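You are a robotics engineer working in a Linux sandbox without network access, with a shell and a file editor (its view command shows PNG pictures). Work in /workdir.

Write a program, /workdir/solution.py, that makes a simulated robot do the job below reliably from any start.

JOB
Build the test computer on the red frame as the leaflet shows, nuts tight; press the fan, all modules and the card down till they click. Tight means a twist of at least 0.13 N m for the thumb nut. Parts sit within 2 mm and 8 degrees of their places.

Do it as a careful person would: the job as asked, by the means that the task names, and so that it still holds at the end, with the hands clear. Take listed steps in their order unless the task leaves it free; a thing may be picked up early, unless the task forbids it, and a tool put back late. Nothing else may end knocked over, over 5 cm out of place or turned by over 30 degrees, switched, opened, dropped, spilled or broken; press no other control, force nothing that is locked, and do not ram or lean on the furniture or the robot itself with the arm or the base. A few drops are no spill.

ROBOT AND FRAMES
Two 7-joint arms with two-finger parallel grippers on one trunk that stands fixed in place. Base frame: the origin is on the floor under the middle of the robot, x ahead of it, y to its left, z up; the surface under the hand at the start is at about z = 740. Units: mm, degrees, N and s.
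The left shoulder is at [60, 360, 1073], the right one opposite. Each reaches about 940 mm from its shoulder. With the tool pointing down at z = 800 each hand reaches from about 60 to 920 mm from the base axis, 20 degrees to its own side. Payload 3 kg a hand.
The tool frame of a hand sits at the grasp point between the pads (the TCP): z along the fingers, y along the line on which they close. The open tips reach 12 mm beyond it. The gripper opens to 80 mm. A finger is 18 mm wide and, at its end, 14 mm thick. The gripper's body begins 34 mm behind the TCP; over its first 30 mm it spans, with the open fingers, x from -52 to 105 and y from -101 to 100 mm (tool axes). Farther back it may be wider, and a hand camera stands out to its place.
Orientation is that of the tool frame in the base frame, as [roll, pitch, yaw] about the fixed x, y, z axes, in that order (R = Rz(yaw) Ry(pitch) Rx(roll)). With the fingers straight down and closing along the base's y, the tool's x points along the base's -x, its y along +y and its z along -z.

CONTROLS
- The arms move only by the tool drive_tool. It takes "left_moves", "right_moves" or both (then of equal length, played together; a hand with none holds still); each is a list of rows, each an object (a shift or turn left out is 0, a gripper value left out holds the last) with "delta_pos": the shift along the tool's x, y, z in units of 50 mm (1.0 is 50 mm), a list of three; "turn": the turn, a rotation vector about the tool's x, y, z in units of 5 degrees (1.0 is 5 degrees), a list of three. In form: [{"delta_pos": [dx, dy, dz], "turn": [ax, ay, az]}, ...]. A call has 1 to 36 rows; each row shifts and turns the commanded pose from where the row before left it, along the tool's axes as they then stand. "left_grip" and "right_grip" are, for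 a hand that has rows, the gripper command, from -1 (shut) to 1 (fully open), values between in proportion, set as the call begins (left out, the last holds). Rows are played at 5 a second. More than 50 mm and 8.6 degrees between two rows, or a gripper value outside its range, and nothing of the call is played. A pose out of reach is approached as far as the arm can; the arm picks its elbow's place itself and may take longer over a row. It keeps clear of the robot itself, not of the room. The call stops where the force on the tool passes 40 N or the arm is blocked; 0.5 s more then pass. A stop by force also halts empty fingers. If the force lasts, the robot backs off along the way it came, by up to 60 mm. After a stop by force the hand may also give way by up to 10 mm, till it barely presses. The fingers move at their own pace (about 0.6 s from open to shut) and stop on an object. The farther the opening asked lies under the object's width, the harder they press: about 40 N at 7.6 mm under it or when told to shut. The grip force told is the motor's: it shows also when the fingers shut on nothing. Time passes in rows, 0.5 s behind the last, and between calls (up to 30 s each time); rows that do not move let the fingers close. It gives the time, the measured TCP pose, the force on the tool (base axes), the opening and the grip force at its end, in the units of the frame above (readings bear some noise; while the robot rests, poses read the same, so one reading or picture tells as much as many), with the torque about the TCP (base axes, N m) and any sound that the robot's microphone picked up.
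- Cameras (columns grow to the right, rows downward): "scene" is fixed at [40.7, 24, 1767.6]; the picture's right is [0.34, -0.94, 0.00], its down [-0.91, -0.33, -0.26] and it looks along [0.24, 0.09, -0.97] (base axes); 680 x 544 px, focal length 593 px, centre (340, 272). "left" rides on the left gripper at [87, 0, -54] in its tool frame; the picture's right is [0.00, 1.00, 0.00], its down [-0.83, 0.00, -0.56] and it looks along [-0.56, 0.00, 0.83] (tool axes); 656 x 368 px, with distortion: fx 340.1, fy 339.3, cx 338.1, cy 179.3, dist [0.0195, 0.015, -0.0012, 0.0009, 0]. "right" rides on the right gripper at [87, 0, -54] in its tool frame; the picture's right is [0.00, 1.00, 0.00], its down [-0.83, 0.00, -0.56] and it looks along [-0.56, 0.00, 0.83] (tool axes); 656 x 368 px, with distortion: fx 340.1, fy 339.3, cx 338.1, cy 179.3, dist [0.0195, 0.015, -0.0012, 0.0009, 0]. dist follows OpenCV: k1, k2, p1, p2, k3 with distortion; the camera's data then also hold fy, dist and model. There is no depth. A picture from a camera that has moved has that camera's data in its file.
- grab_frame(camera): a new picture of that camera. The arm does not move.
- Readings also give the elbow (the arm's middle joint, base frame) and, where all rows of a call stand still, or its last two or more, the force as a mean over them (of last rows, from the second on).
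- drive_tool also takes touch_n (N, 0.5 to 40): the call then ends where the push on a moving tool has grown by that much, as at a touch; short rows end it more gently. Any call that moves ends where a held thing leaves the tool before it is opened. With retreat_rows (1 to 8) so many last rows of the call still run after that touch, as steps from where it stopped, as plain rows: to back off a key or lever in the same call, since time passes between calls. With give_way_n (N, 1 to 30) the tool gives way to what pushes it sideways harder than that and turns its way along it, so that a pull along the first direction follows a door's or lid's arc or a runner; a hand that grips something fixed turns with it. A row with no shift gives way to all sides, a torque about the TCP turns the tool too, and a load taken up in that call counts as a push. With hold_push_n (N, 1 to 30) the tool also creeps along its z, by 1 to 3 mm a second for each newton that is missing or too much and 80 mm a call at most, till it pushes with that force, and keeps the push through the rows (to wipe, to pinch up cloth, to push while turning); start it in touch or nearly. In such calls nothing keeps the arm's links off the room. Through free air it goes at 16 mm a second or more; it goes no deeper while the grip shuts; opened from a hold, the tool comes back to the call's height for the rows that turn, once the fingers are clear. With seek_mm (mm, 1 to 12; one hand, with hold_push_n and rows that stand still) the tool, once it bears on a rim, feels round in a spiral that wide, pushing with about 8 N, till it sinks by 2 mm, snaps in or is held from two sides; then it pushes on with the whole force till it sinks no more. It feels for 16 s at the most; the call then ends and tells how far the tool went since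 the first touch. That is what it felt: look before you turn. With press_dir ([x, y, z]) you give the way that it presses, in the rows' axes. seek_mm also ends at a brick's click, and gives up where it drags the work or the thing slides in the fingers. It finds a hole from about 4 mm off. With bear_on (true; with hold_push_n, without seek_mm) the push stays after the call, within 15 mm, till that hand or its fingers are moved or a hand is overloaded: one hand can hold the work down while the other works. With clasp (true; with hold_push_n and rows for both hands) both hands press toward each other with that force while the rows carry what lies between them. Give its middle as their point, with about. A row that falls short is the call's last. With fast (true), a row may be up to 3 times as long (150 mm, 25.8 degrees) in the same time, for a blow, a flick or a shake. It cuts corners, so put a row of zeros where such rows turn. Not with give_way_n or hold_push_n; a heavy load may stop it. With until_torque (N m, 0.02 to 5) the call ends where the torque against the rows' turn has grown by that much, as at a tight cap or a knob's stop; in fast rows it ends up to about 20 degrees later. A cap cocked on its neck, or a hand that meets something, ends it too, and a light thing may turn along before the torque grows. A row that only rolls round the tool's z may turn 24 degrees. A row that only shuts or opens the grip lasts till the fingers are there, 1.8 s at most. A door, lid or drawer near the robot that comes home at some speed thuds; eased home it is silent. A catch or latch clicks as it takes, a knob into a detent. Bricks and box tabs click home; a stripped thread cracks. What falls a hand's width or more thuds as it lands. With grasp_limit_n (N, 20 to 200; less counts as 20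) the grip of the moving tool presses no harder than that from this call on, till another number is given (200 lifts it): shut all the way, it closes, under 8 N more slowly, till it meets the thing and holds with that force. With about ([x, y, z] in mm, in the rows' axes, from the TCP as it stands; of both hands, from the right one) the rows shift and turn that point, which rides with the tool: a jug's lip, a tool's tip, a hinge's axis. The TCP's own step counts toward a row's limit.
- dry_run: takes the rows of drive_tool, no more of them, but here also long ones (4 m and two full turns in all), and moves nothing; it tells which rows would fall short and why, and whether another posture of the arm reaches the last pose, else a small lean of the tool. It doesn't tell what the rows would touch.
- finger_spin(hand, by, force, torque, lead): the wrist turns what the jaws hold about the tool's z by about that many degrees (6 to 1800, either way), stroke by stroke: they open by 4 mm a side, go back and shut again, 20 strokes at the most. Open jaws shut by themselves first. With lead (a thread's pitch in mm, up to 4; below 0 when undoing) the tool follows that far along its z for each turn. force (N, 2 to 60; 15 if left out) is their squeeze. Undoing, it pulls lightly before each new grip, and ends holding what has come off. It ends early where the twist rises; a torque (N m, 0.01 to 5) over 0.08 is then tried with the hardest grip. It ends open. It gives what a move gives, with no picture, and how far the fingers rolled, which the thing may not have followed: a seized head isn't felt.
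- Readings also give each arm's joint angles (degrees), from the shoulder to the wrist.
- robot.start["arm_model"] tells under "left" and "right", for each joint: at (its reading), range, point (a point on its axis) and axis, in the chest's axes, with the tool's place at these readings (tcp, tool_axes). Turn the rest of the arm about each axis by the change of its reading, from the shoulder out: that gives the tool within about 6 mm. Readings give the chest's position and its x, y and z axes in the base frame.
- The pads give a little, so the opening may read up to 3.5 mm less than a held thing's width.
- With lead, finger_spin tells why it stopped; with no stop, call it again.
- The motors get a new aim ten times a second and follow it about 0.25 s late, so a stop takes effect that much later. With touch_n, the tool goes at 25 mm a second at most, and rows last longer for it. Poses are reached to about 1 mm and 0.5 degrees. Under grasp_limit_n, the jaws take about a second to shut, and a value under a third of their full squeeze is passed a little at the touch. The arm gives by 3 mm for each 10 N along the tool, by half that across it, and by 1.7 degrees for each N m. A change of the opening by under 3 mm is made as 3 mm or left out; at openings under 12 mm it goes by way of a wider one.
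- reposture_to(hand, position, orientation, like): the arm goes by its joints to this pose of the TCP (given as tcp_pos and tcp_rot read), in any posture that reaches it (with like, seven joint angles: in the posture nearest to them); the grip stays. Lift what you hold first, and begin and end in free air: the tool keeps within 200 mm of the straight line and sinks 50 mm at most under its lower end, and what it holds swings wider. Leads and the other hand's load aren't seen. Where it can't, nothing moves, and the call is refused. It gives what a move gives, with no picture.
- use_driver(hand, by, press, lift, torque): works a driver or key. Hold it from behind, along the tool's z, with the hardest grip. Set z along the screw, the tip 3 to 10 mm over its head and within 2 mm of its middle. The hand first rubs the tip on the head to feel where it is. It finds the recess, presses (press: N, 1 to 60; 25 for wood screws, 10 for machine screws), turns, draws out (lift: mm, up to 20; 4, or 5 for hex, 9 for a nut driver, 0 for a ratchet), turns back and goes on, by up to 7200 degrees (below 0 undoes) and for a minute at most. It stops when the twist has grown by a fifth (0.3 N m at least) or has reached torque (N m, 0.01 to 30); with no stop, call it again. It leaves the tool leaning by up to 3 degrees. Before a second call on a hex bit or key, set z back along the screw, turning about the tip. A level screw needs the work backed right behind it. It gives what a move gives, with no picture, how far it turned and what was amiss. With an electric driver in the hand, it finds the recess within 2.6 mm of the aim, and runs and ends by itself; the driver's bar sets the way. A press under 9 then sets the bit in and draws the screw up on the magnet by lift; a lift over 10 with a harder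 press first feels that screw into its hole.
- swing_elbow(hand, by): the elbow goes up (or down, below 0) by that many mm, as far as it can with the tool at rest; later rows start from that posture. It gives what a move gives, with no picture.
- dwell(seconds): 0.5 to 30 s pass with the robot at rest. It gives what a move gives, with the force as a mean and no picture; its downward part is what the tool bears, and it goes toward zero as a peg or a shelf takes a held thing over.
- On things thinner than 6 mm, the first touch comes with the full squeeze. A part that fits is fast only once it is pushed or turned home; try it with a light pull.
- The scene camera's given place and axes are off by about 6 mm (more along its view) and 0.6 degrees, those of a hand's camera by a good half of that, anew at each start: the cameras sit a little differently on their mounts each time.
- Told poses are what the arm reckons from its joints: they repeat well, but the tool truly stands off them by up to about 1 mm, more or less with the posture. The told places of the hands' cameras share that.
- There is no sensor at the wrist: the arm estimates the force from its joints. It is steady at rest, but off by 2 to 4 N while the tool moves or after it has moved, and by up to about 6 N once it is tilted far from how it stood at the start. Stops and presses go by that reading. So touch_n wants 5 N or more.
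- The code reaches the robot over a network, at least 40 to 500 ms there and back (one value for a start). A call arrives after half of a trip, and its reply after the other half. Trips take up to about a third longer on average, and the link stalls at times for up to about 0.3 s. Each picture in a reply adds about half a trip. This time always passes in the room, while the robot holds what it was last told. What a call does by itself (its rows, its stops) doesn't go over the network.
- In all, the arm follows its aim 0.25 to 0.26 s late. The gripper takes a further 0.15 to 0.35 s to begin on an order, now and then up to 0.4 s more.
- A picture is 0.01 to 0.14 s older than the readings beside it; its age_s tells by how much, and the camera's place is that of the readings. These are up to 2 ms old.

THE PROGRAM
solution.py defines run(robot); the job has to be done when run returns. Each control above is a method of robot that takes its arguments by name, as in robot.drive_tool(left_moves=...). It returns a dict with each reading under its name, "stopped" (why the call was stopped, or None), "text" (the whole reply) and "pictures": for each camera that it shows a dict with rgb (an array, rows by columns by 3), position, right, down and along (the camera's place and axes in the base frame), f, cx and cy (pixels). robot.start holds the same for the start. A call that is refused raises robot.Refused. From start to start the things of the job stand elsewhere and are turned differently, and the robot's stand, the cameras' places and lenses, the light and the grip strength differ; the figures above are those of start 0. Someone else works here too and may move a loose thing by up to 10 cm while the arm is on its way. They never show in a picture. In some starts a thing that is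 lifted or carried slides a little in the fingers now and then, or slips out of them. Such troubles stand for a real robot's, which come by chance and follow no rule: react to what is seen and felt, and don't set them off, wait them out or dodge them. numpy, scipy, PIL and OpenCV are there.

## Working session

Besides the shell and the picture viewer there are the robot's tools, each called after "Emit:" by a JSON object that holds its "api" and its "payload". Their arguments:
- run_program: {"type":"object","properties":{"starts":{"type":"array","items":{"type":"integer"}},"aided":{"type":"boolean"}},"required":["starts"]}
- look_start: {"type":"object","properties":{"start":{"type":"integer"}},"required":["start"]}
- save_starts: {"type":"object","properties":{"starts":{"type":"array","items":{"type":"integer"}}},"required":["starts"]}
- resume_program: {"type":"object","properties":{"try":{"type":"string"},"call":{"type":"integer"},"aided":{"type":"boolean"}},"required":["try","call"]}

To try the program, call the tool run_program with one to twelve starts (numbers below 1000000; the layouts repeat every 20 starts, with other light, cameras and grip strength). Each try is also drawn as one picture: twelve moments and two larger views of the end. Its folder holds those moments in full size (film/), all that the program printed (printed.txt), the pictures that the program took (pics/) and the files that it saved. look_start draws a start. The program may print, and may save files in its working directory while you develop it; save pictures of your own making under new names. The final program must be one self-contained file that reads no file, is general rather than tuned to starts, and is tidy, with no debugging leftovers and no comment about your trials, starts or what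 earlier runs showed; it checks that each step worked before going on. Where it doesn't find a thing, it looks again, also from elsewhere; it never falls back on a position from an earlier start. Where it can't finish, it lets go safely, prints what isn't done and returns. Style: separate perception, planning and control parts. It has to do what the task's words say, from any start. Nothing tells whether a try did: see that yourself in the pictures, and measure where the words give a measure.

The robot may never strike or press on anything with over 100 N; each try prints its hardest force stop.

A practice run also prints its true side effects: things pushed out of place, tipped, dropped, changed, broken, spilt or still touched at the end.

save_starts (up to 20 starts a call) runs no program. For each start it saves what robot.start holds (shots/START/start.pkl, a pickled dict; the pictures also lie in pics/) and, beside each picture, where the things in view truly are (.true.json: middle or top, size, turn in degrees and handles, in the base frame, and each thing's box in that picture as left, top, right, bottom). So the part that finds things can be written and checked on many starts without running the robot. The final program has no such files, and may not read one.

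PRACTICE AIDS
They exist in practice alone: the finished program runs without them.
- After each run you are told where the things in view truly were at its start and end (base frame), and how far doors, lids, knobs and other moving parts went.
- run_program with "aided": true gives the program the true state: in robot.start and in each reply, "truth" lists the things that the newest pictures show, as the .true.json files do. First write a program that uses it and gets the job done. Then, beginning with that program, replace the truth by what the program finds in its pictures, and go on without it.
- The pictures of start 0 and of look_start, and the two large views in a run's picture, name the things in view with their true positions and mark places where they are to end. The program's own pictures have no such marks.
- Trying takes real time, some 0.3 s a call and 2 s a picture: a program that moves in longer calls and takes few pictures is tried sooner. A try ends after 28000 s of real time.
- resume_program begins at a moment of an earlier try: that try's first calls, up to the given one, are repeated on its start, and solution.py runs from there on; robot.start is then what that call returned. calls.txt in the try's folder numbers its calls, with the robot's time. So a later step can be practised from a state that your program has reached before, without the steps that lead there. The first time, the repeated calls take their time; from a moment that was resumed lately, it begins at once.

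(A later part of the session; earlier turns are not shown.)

```bash
cd /workdir; wc -l src/*; cat dev/mk; cat dev/build.sh
```

```text
     9 src/00_head.py
    98 src/10_geometry.py
   181 src/20_shapes.py
    75 src/25_parts.py
   155 src/26_kinds.py
    32 src/27_hand.py
   260 src/30_vision.py
   296 src/35_finding.py
   137 src/36_strays.py
   165 src/38_tracking.py
    99 src/50_kinematics.py
   130 src/55_planning.py
   319 src/56_grasping.py
   264 src/60_arm.py
   113 src/65_survey.py
   153 src/70_handling.py
   210 src/75_fitting.py
   120 src/80_job.py
  2816 total
#!/bin/bash
# mk [SCREW=0] [LAST=4] [SKIP=5,6] [RESUME=runs/x/stateNN.pk] [DUMP=0] [EXTRA=file]: builds solution.py with the dev hooks
cd /workdir; SCREW=1;LAST=99;SKIP=;RESUME=;DUMP=1;EXTRA=
for a in "$@"; do eval "$a"; done
[ -n "$RESUME" ] && RESUME=$(realpath $RESUME)
echo "SCREW=$SCREW;LAST=$LAST;SKIP=[$SKIP];RESUME='$RESUME';DUMP=$DUMP" > /tmp/flags.py
dev/build.sh solution.py /tmp/flags.py dev/hooks.py $EXTRA; python3 -m pyflakes solution.py 2>/dev/null | grep -i undefined; python3 -c "import ast;ast.parse(open('solution.py').read())"
#!/bin/bash
# build.sh out [extra files]: concatenates src
cd /workdir; out=$1; shift
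python3 - "$out" "$@" <<'P'
import sys,glob
fs=sorted(glob.glob('src/*.py'))+sys.argv[2:]
open(sys.argv[1],'w').write('\n\n\n'.join(open(f).read().strip('\n') for f in fs)+'\n')
P
```

```bash
cd /workdir; cat src/50_kinematics.py src/55_planning.py
```

```text
# ----------------------------------------------------------------------------
# Planning, first part: what the arms can reach
# ----------------------------------------------------------------------------

def spins(axis, angles):
    """Rotation matrices about one axis, for an array of angles in radians."""
    cross = np.cross(np.eye(3), axis)
    angles = np.asarray(angles, float)[..., None, None]
    return np.eye(3) + np.sin(angles) * cross + (1 - np.cos(angles)) * (cross @ cross)


def spun(matrices, vectors):
    return np.einsum("...ij,...j->...i", matrices, vectors)


def undone(matrices):
    return np.swapaxes(matrices, -1, -2)


def angle_about(axis, a, b):
    return np.arctan2(np.cross(a, b) @ axis, (a * b).sum(-1) - (a @ axis) * (b @ axis))


def two_spins(first, second, a, b, branch):
    """The angles about two axes that bring a to b, and whether there are any."""
    a, b = np.broadcast_arrays(a, b)
    dot, normal = first @ second, np.cross(first, second)
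    p = (dot * (a @ second) - b @ first) / (dot * dot - 1)
    q = (dot * (b @ first) - a @ second) / (dot * dot - 1)
    rest = ((a * a).sum(-1) - p * p - q * q - 2 * p * q * dot) / (normal @ normal)
    between = np.outer(p, first) + np.outer(q, second) + np.outer(branch * np.sqrt(np.maximum(rest, 0)), normal)
    return angle_about(first, between, b), angle_about(second, a, between), rest > 0


class Kinematics:
    """A seven-joint arm whose first three axes meet in the shoulder."""

    def __init__(self, model, chest):
        self.rest = np.array(model["at"], float)
        self.low, self.high = np.array(model["range"], float).T
        self.low[3] = max(self.low[3], 35)  # a nearly straight elbow is hard to bend again
        self.points, self.axes = apply(chest, model["point"]), unit(model["axis"]) @ chest[:3, :3].T
        self.tool = chest @ frame_from(*model["tool_axes"][1:], model["tcp"])
        self.shoulder = self.points[0]
        self.sense = np.sign(self.axes[6] @ self.tool[:3, 2])  # how the last joint goes with a roll of the tool

    def joints(self, angles):
        """A point on each joint's axis, for rows of joint angles."""
        angles = np.radians(angles - self.rest)
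        rotation, offset, points = np.eye(3), np.zeros(angles.shape[:-1] + (3,)), []
        for i in range(7):
            points.append(spun(rotation, self.points[i]) + offset)
            rotation = rotation @ spins(self.axes[i], angles[..., i])
            offset = points[-1] - spun(rotation, self.points[i])
        return np.stack(points, -2)

    def tool_at(self, angles):
        tool = self.tool
        for point, axis, angle in list(zip(self.points, self.axes, angles - self.rest))[::-1]:
            tool = shift(*point) @ turn(axis, angle) @ shift(*-point) @ tool
        return tool

    def solutions(self, tool):
        """Rows of joint angles that give this tool pose, one for every few degrees of the last joint."""
        axes, shoulder, elbow, wrist = self.axes, self.shoulder, self.points[3], self.points[4]
        last = np.radians(np.arange(self.low[6], self.high[6], 2.0) - self.rest[6])
        motion = tool @ inverse(self.tool)
        hand = motion[:3, :3] @ spins(axes[6], -last)
        goal = apply(motion, self.points[6]) + spun(hand, wrist - self.points[6])
        fore, upper = (v - axes[3] * (axes[3] @ v) for v in (wrist - elbow, shoulder - elbow))
        span = ((goal - shoulder) ** 2).sum(1) - (axes[3] @ (wrist - shoulder)) ** 2
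        cosine = (fore @ fore + upper @ upper - span) / (2 * np.linalg.norm(fore) * np.linalg.norm(upper))
        near = np.abs(cosine) < 1
        last, hand, goal = last[near], hand[near], goal[near]
        bend = angle_about(axes[3], fore, upper) - np.arccos(cosine[near])
        a = spun(undone(hand), shoulder - goal)
        b = spun(spins(axes[3], -bend), shoulder - elbow) + elbow - wrist
        rows = []
        for wrist_branch in (1, -1):
            fifth, sixth, exists = two_spins(axes[4], axes[5], a, b, wrist_branch)
            arm = hand @ undone(spins(axes[3], bend) @ spins(axes[4], fifth) @ spins(axes[5], sixth))
            for shoulder_branch in (1, -1):
                first, second, _ = two_spins(axes[0], axes[1], axes[2], spun(arm, axes[2]), shoulder_branch)
                left_over = undone(spins(axes[0], first) @ spins(axes[1], second)) @ arm
                third = angle_about(axes[2], axes[1], spun(left_over, axes[1]))
                rows.append(np.c_[first, second, third, bend, fifth, sixth, last][exists])
        middle = (self.low + self.high) / 2
        return wrapped(np.degrees(np.concatenate(rows)) + self.rest - middle) + middle

    def posture(self, tool):
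        """The best joint angles for a tool pose, elbow up, and their ease (below 0: out of reach)."""
        angles = self.solutions(tool)
        margin = np.minimum(angles - self.low, self.high - angles).min(1)
        usable = (margin > 1) & (np.abs(angles[:, 4]) < 100) & (np.abs(angles[:, 2]) < 70)
        usable &= self.joints(angles)[:, 3, 2] > self.shoulder[2]
        if not usable.any():
            return None, -1.0
        ease = np.where(usable, np.minimum(margin, 10) + 0.1 * (70 - np.abs(angles[:, 2])), -1)
        return angles[ease.argmax()], float(ease.max())
# ----------------------------------------------------------------------------
# Planning, second part: room for the hand, and ways through the air
# ----------------------------------------------------------------------------

CARRYING_HEIGHT = FRAME_TOP + 110  # of the lowest point of the hand and its load
HOVER = 50.0


def room(points, obstacles, enough=16.0):
    """The least distance from the points to the obstacles, or enough if there is more."""
    middle = points.mean(0)
    reach = np.sqrt(((points - middle) ** 2).sum(1).max())
    for body in obstacles:
        low, high = body.shape.bounds + [[-enough], [enough]]
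        inward = inverse(body.pose)
        if np.linalg.norm(np.clip(apply(inward, middle), low, high) - apply(inward, middle)) < reach:
            local = apply(inward, points)
            for axis in (2, 1, 0):
                local = local[(local[:, axis] > low[axis]) & (local[:, axis] < high[axis])]
            if len(local):
                enough = min(enough, body.shape.distance(local).min())
    return enough


def hand_room(tool, gap, obstacles):
    """The room that a hand has, with twice as much asked for the palm as for the fingers."""
    return min(room(apply(tool, finger_cloud(round(gap))), obstacles), room(apply(tool, PALM_CLOUD), obstacles) / 2)


def hand_bodies(tool, gap):
    return [Body(PALM, tool), Body(fingers(round(gap)), tool)]


def lean_of(tool):
    return angle_between(tool[:3, 2], -UP)


def aimed(arm, target, distance, pitch, yaw):
    """The tool pose with this pitch and yaw in which an arm's camera looks at a target."""
    tool = turn("z", yaw) @ turn("y", pitch) @ DOWN
    camera = tool @ arm.mount
    return placed(tool, target - camera[:3, 2] * distance - camera[:3, 3])


class Navigator:
    """Knows where the arms can go."""

    def __init__(self, scene, arms):
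        self.scene, self.arms, self.strains = scene, arms, {}
        self.columns = [Body(COLUMN, shift(*arm.kinematics.shoulder)) for arm in arms]

    def cramped(self, arm, tool):
        """Whether the hand would come too near an arm's column, or the wrist too near the other shoulder."""
        wrist = backed(tool, 160)[:3, 3]
        return (any(np.linalg.norm(wrist - other.kinematics.shoulder) < 235 for other in self.arms if other is not arm)
                or room(apply(tool, PALM_CLOUD), self.columns, 1) < -5)

    def strain(self, arm, tool):
        """From 0 for an easy pose of the arm to infinity for one out of reach."""
        if any(np.linalg.norm(difference(tool, pose) * (1, 1, 0.4, 2, 2, 1)) < 30 for pose in arm.barred):
            return np.inf
        key = arm.side, np.round(tool, 2).tobytes()
        if key not in self.strains:
            ease = arm.kinematics.posture(tool)[1]
            far = max(np.linalg.norm((tool[:3, 3] - arm.kinematics.shoulder)[:2]) - 620, 0) / 120
            across = max(max(340 - np.linalg.norm((tool[:3, 3] - other.kinematics.shoulder)[:2]), 0) / 12
                         for other in self.arms if other is not arm)
            cost = max(16 - ease, 0) * 0.25 + far + across
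            self.strains[key] = np.inf if ease < 5 or self.cramped(arm, tool) else cost
        return self.strains[key]

    def viewpoint(self, arm, target, distance, pitch=34, yaw=0):
        """A tool pose from which the hand's camera looks at a target, as near to that pitch and yaw as can be."""
        changes = itertools.product(range(-40, 41, 10), range(-180, 180, 15))
        obstacles = self.scene.obstacles() + ([Body(SURROUNDINGS, self.scene.mat.pose)] if self.scene.mat else [])
        for lean, twist in sorted(changes, key=lambda change: 2 * abs(change[0]) + abs(change[1])):
            tool = aimed(arm, target, distance, pitch + lean, yaw + twist)
            if self.strain(arm, tool) < 3 and room(self.load(arm, tool), obstacles) > 15:
                return tool
        return None

    @staticmethod
    def load(arm, tool):
        """Points of the hand and of what it holds."""
        clouds = [finger_cloud(round(arm.gap)), PALM_CLOUD] + ([arm.held.cloud] if arm.held else [])
        return apply(tool, np.concatenate(clouds))

    def free(self, arm, tools, least):
        obstacles = self.scene.obstacles()
        obstacles += [body for other in self.arms if other is not arm for body in hand_bodies(other.pose, other.gap)]
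        return all(room(self.load(arm, tool), obstacles) > least for tool in tools)

    def clear(self, arm, start, goal):
        """Whether the straight way between two poses is free."""
        return self.free(arm, poses_between(start, goal, int(np.linalg.norm(difference(goal, start)) / 20) + 1)[1:], 6)

    def straight(self, arm, goal):
        """Whether a pose is near enough to be gone to in a straight line."""
        angles = arm.kinematics.posture(goal)[0]
        return angles is not None and np.abs(angles - arm.angles).max() < 30 and self.clear(arm, arm.pose, goal)

    def perch(self, arm, tool):
        """A pose at the carrying height, from which the way down to this one is straight and free."""
        height = max(CARRYING_HEIGHT - self.load(arm, tool)[:, 2].min(), 0)
        ways = [unit((tool[:3, 3] - other.kinematics.shoulder) * (1, 1, 0)) for other in self.arms]
        for out, way in itertools.product((0, 25, -25, 50, -50, 80, -80), ways):
            perch = shift(*out * way + height * UP) @ tool
            if self.strain(arm, perch) < np.inf and (out == 0 or self.clear(arm, tool, perch)):
                return perch
        return raised(tool, height)

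    def porch(self, arm, tool):
        """A pose farther from the trunk, where the arm has more room to swing, with a straight way to this one."""
        for out in (150, 100, 50):
            porch = shift(out, 0, 30) @ tool
            if tool[0, 3] < 420 and self.strain(arm, porch) < np.inf and self.clear(arm, tool, porch):
                return porch
        return tool

    def routes(self, arm, goal):
        """Lists of poses by which the arm's joints can swing it to a goal, the shortest first."""
        shoulder = arm.kinematics.shoulder
        stations = [shift(*shoulder) @ turn("z", bearing(point - shoulder)) @ shift(430, 0, -50) @ DOWN
                    for point in (goal[:3, 3], arm.pose[:3, 3])]
        for route in ([goal], [stations[0], goal], [stations[1], goal], [*stations[::-1], goal]):
            angles = [arm.angles] + [arm.kinematics.posture(tool)[0] for tool in route]
            if all(entry is not None for entry in angles) and self.free(arm, [
                    arm.kinematics.tool_at(between) for first, second in zip(angles, angles[1:])
                    for between in np.linspace(first, second, 16)[1:-1]], 15):
                yield route
```

```bash
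cd /workdir; cat src/60_arm.py src/70_handling.py
```

```text
# ----------------------------------------------------------------------------
# Control, first part: one arm with its gripper and camera, and its travels
# ----------------------------------------------------------------------------

PARKING = {"left": placed(DOWN, (330, 620, 1030)), "right": placed(DOWN, (330, -620, 1030))}
DRIFT = 0.2  # how far the tool slides away from the shoulder for each mm by which it is pressed down


class Trouble(Exception):
    """Something did not go as planned."""


class Refusal(Trouble):
    """The robot has refused a call."""


class Astray(Trouble):
    """The frame is not where it was."""


class Lost(Trouble):
    """A part is not where it was thought to be; it should be sought round there, and round any further points."""

    def __init__(self, message, part, *points):
        super().__init__(f"the {part.kind.name} {message}")
        self.part, self.points = part, [part.middle, *points]


def rows_between(start, goal, stride):
    """Rows along the straight line from one pose to another."""
    step = difference(goal, start)
    poses = poses_between(start, goal, int(max(np.linalg.norm(step[:3]) / stride, np.linalg.norm(step[3:]) / 7)) + 1)
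    moves = [inverse(a) @ b for a, b in zip(poses, poses[1:])]
    return [{"delta_pos": (move[:3, 3] / 50).tolist(), "turn": (rotation_vector(move) / 5).tolist()} for move in moves]


class Arm:
    def __init__(self, robot, side, readings):
        self.robot, self.side, self.readings = robot, side, readings
        chest = frame_from(*readings["chest axes"][1:], readings["chest position"])
        self.kinematics = Kinematics(readings["arm_model"][side], chest)
        self.inward = 1 if side == "right" else -1  # the sense of a yaw toward the other arm
        self.lens = Lens()
        self.mount = inverse(self.pose) @ Shot(readings["pictures"][side], self.lens).told
        self.held = self.pinch = None  # the part in the fingers, posed in the tool's axes, and how it is held
        self.home = None  # where the held part can be put back
        self.parked = self.short = False  # whether it is out of the way, and whether its last rows were out of reach
        self.barred = []  # poses that it has failed to reach
        self.firm = self.examined = False  # whether the held part's pose is known, and borne out from the side
        self.clicked = False
        self.idle = np.zeros(3)  # the force that was read just before the held part touched down

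    def reading(self, name):
        return np.array(self.readings[f"{self.side}_{name}"], float)

    @property
    def pose(self):
        pose = shift(*self.reading("tcp_pos"))
        pose[:3, :3] = Rotation.from_euler("xyz", self.reading("tcp_rot"), degrees=True).as_matrix()
        return pose

    @property
    def angles(self):
        return self.reading("joint angles")

    @property
    def roll_to_middle(self):
        """The roll of the tool that brings the last joint to the middle of its range."""
        return self.kinematics.sense * ((self.kinematics.low + self.kinematics.high) / 2 - self.angles)[6]

    @property
    def gap(self):
        return float(self.reading("finger_gap"))

    @property
    def load(self):
        return (self.reading("force") - self.idle)[2]

    @property
    def grip(self):
        return Grip(self.pinch, inverse(self.held.pose), 0)

    def call(self, control, **arguments):
        try:
            reply = getattr(self.robot, control)(**arguments)
        except self.robot.Refused as refusal:
            raise Refusal(f"{control} was refused: {refusal}") from refusal
        self.readings.update(reply)
        self.clicked |= any(line.startswith("heard") and ("snap" in line or "click" in line)
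                            for line in reply["text"].splitlines())
        if self.held and "left the tool" in str(reply["stopped"]):
            self.lose()
        return reply

    def lose(self):
        part, self.held, self.pinch = Part(self.held.kind, self.pose @ self.held.pose), None, None
        raise Lost("is no longer in the hand", part, self.home[:3, 3])

    def drive(self, rows, gap=None, **options):
        """Plays rows, and tells whether nothing stopped them."""
        if gap is not None:
            options[f"{self.side}_grip"] = float(np.clip(gap / 40 - 1, -1, 1))
        for i in range(0, len(rows), 36):
            reply = self.call("drive_tool", **{f"{self.side}_moves": rows[i:i + 36]}, **options)
            self.short = "out of reach" in reply["text"]
            if reply["stopped"] or self.short:
                return False
        return True

    def rows_to(self, goal, stride=40.0):
        return rows_between(self.pose, goal, stride)

    def glide(self, goal, stride=40.0, **options):
        """Goes straight toward a pose, and tells whether nothing stopped the tool."""
        return self.drive(self.rows_to(goal, stride) + [{}], **options)

    def move(self, goal, stride=40.0, **options):
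        """Goes straight to a pose through what should be free air."""
        if np.linalg.norm(difference(goal, self.pose)) < 2 and options.get("gap") is None:
            return
        for _ in range(2):
            if not self.glide(goal, stride, **options):
                break
            if np.linalg.norm(difference(goal, self.pose)) < 6:
                return
        self.barred += [goal] * self.short
        raise Trouble(f"the {self.side} hand was stopped on its way")

    def settle(self, goal, within=0.35):
        """Corrects the pose in small steps, as the joints stick a little."""
        lever = np.radians(self.held.shape.radius if self.held else 10)
        for _ in range(8):
            error = difference(goal, self.pose)
            across = np.hypot(np.linalg.norm(error[:2]), lever * error[5])
            if across < within and abs(error[2]) < 1.0 and np.linalg.norm(error[3:]) < 0.6:
                return
            large = np.linalg.norm(error[:3]) > 1.5 or np.linalg.norm(error[3:]) > 1.0
            self.glide(nudged(self.pose, error * (1.0 if large else 0.6)))
            within += 0.04

    def touch_down(self, depth, force):
        """Goes straight down till the tool meets this force, by depth at the most."""
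        self.idle = self.reading("force")
        self.drive(self.rows_to(raised(self.pose, -depth), 2.0), touch_n=force)

    def lean(self, plumb, down):
        """One small step under load, which also takes back the drift and the tilt that the load brings.

        The tool gives way to what guides a held part, unless that is a thin one, which would topple.
        """
        error, force = 0.7 * difference(plumb, self.pose), (self.reading("force") - self.idle)[:2]
        give = 0.12 * (force - np.clip(force, -2, 2)) if self.held and not self.held.kind.thin else 0
        drift = DRIFT * down * unit((self.pose[:3, 3] - self.kinematics.shoulder)[:2]) * (self.load > 4)
        aside = np.clip(error[:2] + give, -1, 1) - drift
        return self.drive(self.rows_to(nudged(self.pose, np.r_[aside, -down, error[3:]])) + [{}, {}])

    def bear(self, force, limit):
        """Presses down ever harder toward a pose, till this force is read, a click is heard, or the tool is there."""
        for _ in range(16):
            missing = force - self.reading("force")[2]
            if self.clicked or missing < 1 or self.pose[2, 3] < limit[2, 3]:
                return
            if not self.lean(limit, np.clip(0.3 * missing, 0.8, 2.5)):
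                return

    def rock(self, force, limit, ways):
        """Bears on a part while swaying to either side and back, which frees it where it jams, till it clicks."""
        self.bear(force, limit)
        for way, steps in itertools.product(ways, (3, -6, 3)):
            if self.clicked or self.pose[2, 3] < limit[2, 3]:
                return
            row = {"delta_pos": (np.sign(steps) * 0.8 / 50 * way @ self.pose[:3, :3]).tolist()}
            self.drive([row, {}, {}] * abs(steps))
            self.bear(force, placed(limit, (*self.pose[:2, 3], limit[2, 3])))

    def relieve(self, plumb=None):
        """Comes up in small steps till the tool barely presses."""
        plumb = self.pose if plumb is None else plumb
        for _ in range(8):
            if self.load < 4.5 or not self.lean(plumb, -min(0.3 * self.load, 2.5)):
                return

    def swing(self, goal):
        """Goes by the joints to a pose in free air, ending in its best posture; tells whether there was a way."""
        try:
            reply = self.call("reposture_to", hand=self.side, position=goal[:3, 3].tolist(),
                              orientation=Rotation.from_matrix(goal[:3, :3]).as_euler("xyz", degrees=True).tolist(),
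                              like=self.kinematics.posture(goal)[0].tolist())
        except Refusal:
            return False
        if reply["stopped"]:
            raise Trouble(f"the {self.side} arm was stopped in its swing")
        return True

    def trail(self, goal):
        """Goes by rows along the way of a swing, and swings as soon as that is not refused; tells whether it arrived."""
        end = self.kinematics.posture(goal)[0]
        for share in (0.25, 0.5, 1):
            count = int(share * np.abs(end - self.angles).max() / 4) + 2
            way = np.linspace(self.angles, self.angles + share * (end - self.angles), count)
            poses = [self.pose, *map(self.kinematics.tool_at, way[1:])]
            self.drive([row for a, b in zip(poses, poses[1:]) for row in rows_between(a, b, 30)] + [{}], touch_n=25)
            if self.swing(goal):
                return True
        return np.linalg.norm(difference(goal, self.pose)) < 20

    def set_gap(self, gap):
        self.drive([{}], gap=gap)

    def let_go(self, gap):
        self.set_gap(gap)
        self.held = self.pinch = None

    def look(self):
        """A shot whose camera is tied to the TCP's reading, so that both share the arm's error."""
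        shot = Shot(self.call("grab_frame", camera=self.side)["pictures"][self.side], self.lens)
        shot.tool = placed(shot.told @ inverse(self.mount), self.pose[:3, 3])
        shot.told = shot.tool @ self.mount
        shot.riders = [Body(fingers(round(self.gap)), shot.tool)]
        return shot


class Pilot:
    """Takes one hand at a time from place to place, with the other out of its way."""

    def __init__(self, navigator):
        self.navigator = navigator

    def go(self, arm, goal, gap=None):
        for other in self.navigator.arms:
            if other is not arm:
                self.park(other)
        self.travel(arm, goal, gap)

    def park(self, arm):
        if not arm.parked:
            self.travel(arm, PARKING[arm.side])
            arm.parked = True

    def travel(self, arm, goal, gap=None):
        arm.parked = False
        if not self.navigator.straight(arm, goal):
            arm.move(self.navigator.perch(arm, arm.pose))
            perch = self.navigator.perch(arm, goal)
            if not (self.swing(arm, perch) or self.swing_outside(arm, perch) or self.trail(arm, perch)):
                arm.barred.append(goal)
                raise Trouble(f"the {arm.side} arm found no way")
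        arm.move(goal, gap=gap)

    def swing(self, arm, goal):
        return any(all(arm.swing(station) for station in route) for route in self.navigator.routes(arm, goal))

    def swing_outside(self, arm, goal):
        """Where a swing near the trunk is refused, it is made farther out."""
        start, end = self.navigator.porch(arm, arm.pose), self.navigator.porch(arm, goal)
        arm.move(start)
        if not self.swing(arm, end):
            return False
        arm.move(goal)
        return True

    def trail(self, arm, goal):
        route = next(self.navigator.routes(arm, goal), None)
        return route is not None and all(arm.swing(station) or arm.trail(station) for station in route)
# ----------------------------------------------------------------------------
# Control, third part: taking a part, setting it down and handing it over
# ----------------------------------------------------------------------------

class Handler:
    def __init__(self, pilot, planner):
        self.pilot, self.planner, self.scene = pilot, planner, planner.scene

    def take(self, part, plan):
        """Picks a part up, unless a near look shows that the plan no longer suits it; tells whether it did."""
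        arm, grip, expected = plan.arm, plan.grip, part.pose
        cost = self.planner.taking(arm, part, grip)[0]
        try:
            self.pilot.go(arm, backed(part.pose @ grip.pose, HOVER), plan.opening)
            self.confirm(part, arm.look(), True)
            if (np.linalg.norm(difference(part.pose, expected)) > 10
                    or self.planner.taking(arm, part, grip)[0] > cost + 2):
                return False
            self.approach(arm, part, backed(part.pose @ grip.pose, 14))
            self.confirm(part, arm.look(), False)
            self.close_on(arm, part, grip)
        except Trouble as trouble:
            self.planner.failed.append((arm, expected @ grip.pose))
            if isinstance(trouble, Lost):
                self.scene.loose.remove(part)
                self.scene.missed.append(trouble.part)
            raise
        caught = part in self.scene.caught_in(self.scene.landmark) and self.scene.landmark is not self.scene.frame
        self.scene.loose.remove(part)
        if caught:
            self.draw_out(arm, self.scene.landmark)
        arm.move(raised(arm.pose, 22), stride=5, touch_n=25)
        return True

    def draw_out(self, arm, board):
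        pass

    def confirm(self, part, shot, anew):
        before = Part(part.kind, part.pose)
        if not relocate(part, shot, self.scene, anew):
            raise Lost("is not where it was seen", before)
        part.score = max(part.score, SURE + 0.01)

    @staticmethod
    def approach(arm, part, tool):
        """Comes nearer to a part, feeling for anything in the way."""
        try:
            arm.move(tool, touch_n=10)
        except Trouble as trouble:
            if arm.short:
                raise
            arm.move(backed(arm.pose, 25))
            raise Lost("could not be come near", part) from trouble

    def close_on(self, arm, part, grip):
        """Comes the last bit, feeling for anything in the way, and shuts the fingers on a part."""
        goal, opening = part.pose @ grip.pose, arm.gap
        if np.linalg.norm(difference(backed(goal, 14), arm.pose)) > 1.5:
            self.approach(arm, part, backed(goal, 12))
        if arm.glide(goal, stride=3, touch_n=8):
            arm.settle(goal, 0.5)
            if grip.pinch.low and grip.lift:
                arm.glide(raised(goal, -grip.lift), stride=1, touch_n=6)
        elif np.linalg.norm(difference(goal, arm.pose)[:3]) < 2.5:
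            arm.glide(backed(arm.pose, 0.7))
        else:
            arm.move(backed(arm.pose, 25))
            raise Lost("has something in its way", part)
        part.shots = []
        arm.set_gap(0)
        if arm.gap > grip.pinch.width + 1.5:  # the fingertips may have caught the holder
            arm.set_gap(opening)
            arm.glide(raised(arm.pose, 2))
            arm.set_gap(0)
        if not grip.pinch.feels_right(arm.gap):
            arm.set_gap(opening)
            arm.move(backed(arm.pose, 25))
            raise Lost("was missed by the fingers", part)
        arm.held, arm.pinch = Part(part.kind, pinched(inverse(arm.pose) @ part.pose, grip.pinch)), grip.pinch
        arm.home, arm.idle = part.pose, arm.reading("force")
        arm.firm, arm.examined, arm.clicked = True, False, False

    @staticmethod
    def watch(arm):
        """A shot that shows the held part, whose pose in the hand is corrected by it."""
        shot, before = arm.look(), arm.held.cloud
        view = shot.seen_from(shot.tool)
        seen = refit_held(arm.held, view)
        if arm.gap < SHUT and not (seen and arm.pinch.feels_right(0)):
            arm.lose()
        arm.firm &= seen or arm.pinch.feels_right(arm.gap)
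        if edge_on(arm.held) and arm.held.kind is not CELLS:
            arm.firm &= np.abs(arm.held.cloud - before).max() < 2 and (arm.examined or ends_show(arm.held, view))
        shot.riders.append(Body(arm.held.shape, shot.tool @ arm.held.pose))
        return shot

    def examine(self, arm):
        """The other hand's camera looks at a part that is held edge on; tells whether that has cleared up a doubt."""
        if not edge_on(arm.held):
            return False
        other = next(other for other in self.planner.arms if other is not arm)
        before, firm = arm.held.cloud, arm.firm
        self.pilot.go(arm, placed(DOWN, (430, -50 * arm.inward, CARRYING_HEIGHT + 100)))
        self.pilot.travel(other, aimed(other, apply(arm.pose, arm.held.middle), 260, -34, 90 * other.inward))
        shot = other.look()
        shot.riders += hand_bodies(arm.pose, arm.gap)
        view = shot.seen_from(arm.pose)
        seek_held(arm.held, view, 0)
        seen = seen_in(view, arm.held, []) > SEEN - 0.05
        self.watch(arm)
        arm.firm, arm.examined = seen, np.abs(arm.held.cloud - before).max() < 2
        return seen and not (firm and arm.examined)

    def set_down(self, arm, rest):
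        """Lets the held part go where it touches the mat in this pose."""
        self.pilot.go(arm, raised(rest @ arm.grip.pose, 25))
        self.watch(arm)
        if arm.glide(raised(rest @ arm.grip.pose, 8), stride=4, touch_n=8):
            arm.touch_down(10, 6)
        arm.relieve()
        part = Part(arm.held.kind, arm.pose @ arm.held.pose)
        arm.let_go(arm.grip.openings[1])
        part.pose = settled(part, self.scene)
        self.scene.loose.append(part)
        arm.move(raised(arm.pose, 25), stride=10)

    def put_back(self, arm):
        """Sets the held part down where it came from, or else wherever it can be as it is held."""
        rest = self.planner.way_back(arm)
        if rest is None:
            raise Trouble(f"there is no place to set the {arm.held.kind.name} down")
        self.planner.failed.append((arm, arm.home @ arm.grip.pose))
        self.set_down(arm, rest)

    def hand_over(self, giver, meeting, second):
        """The other hand takes the held part in the air."""
        taker, grip = second.arm, second.grip
        self.pilot.go(giver, meeting @ giver.grip.pose)
        self.watch(giver)
        part, shots = Part(giver.held.kind, giver.pose @ giver.held.pose), []
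        self.pilot.travel(taker, backed(part.pose @ grip.pose, 2 * HOVER), second.opening)
        for back, leeway in ((HOVER, 4), (14, 1.5)):
            taker.move(backed(part.pose @ grip.pose, back), touch_n=12)
            shots.append(taker.look())
            if fit(part, shots, np.full(6, leeway), hand_bodies(giver.pose, giver.gap), (12, 5, 3, 2)) < SEEN - 0.1:
                taker.move(backed(taker.pose, 2 * HOVER - back))
                raise Trouble(f"the {part.kind.name} is not seen in the other hand")
        self.close_on(taker, part, grip)
        taker.home = self.scene.free_stand(part.kind)
        giver.let_go(giver.grip.openings[1])
        giver.move(backed(giver.pose, 20), stride=8)
        giver.move(backed(giver.pose, 2 * HOVER - 20))
        self.pilot.park(giver)
```

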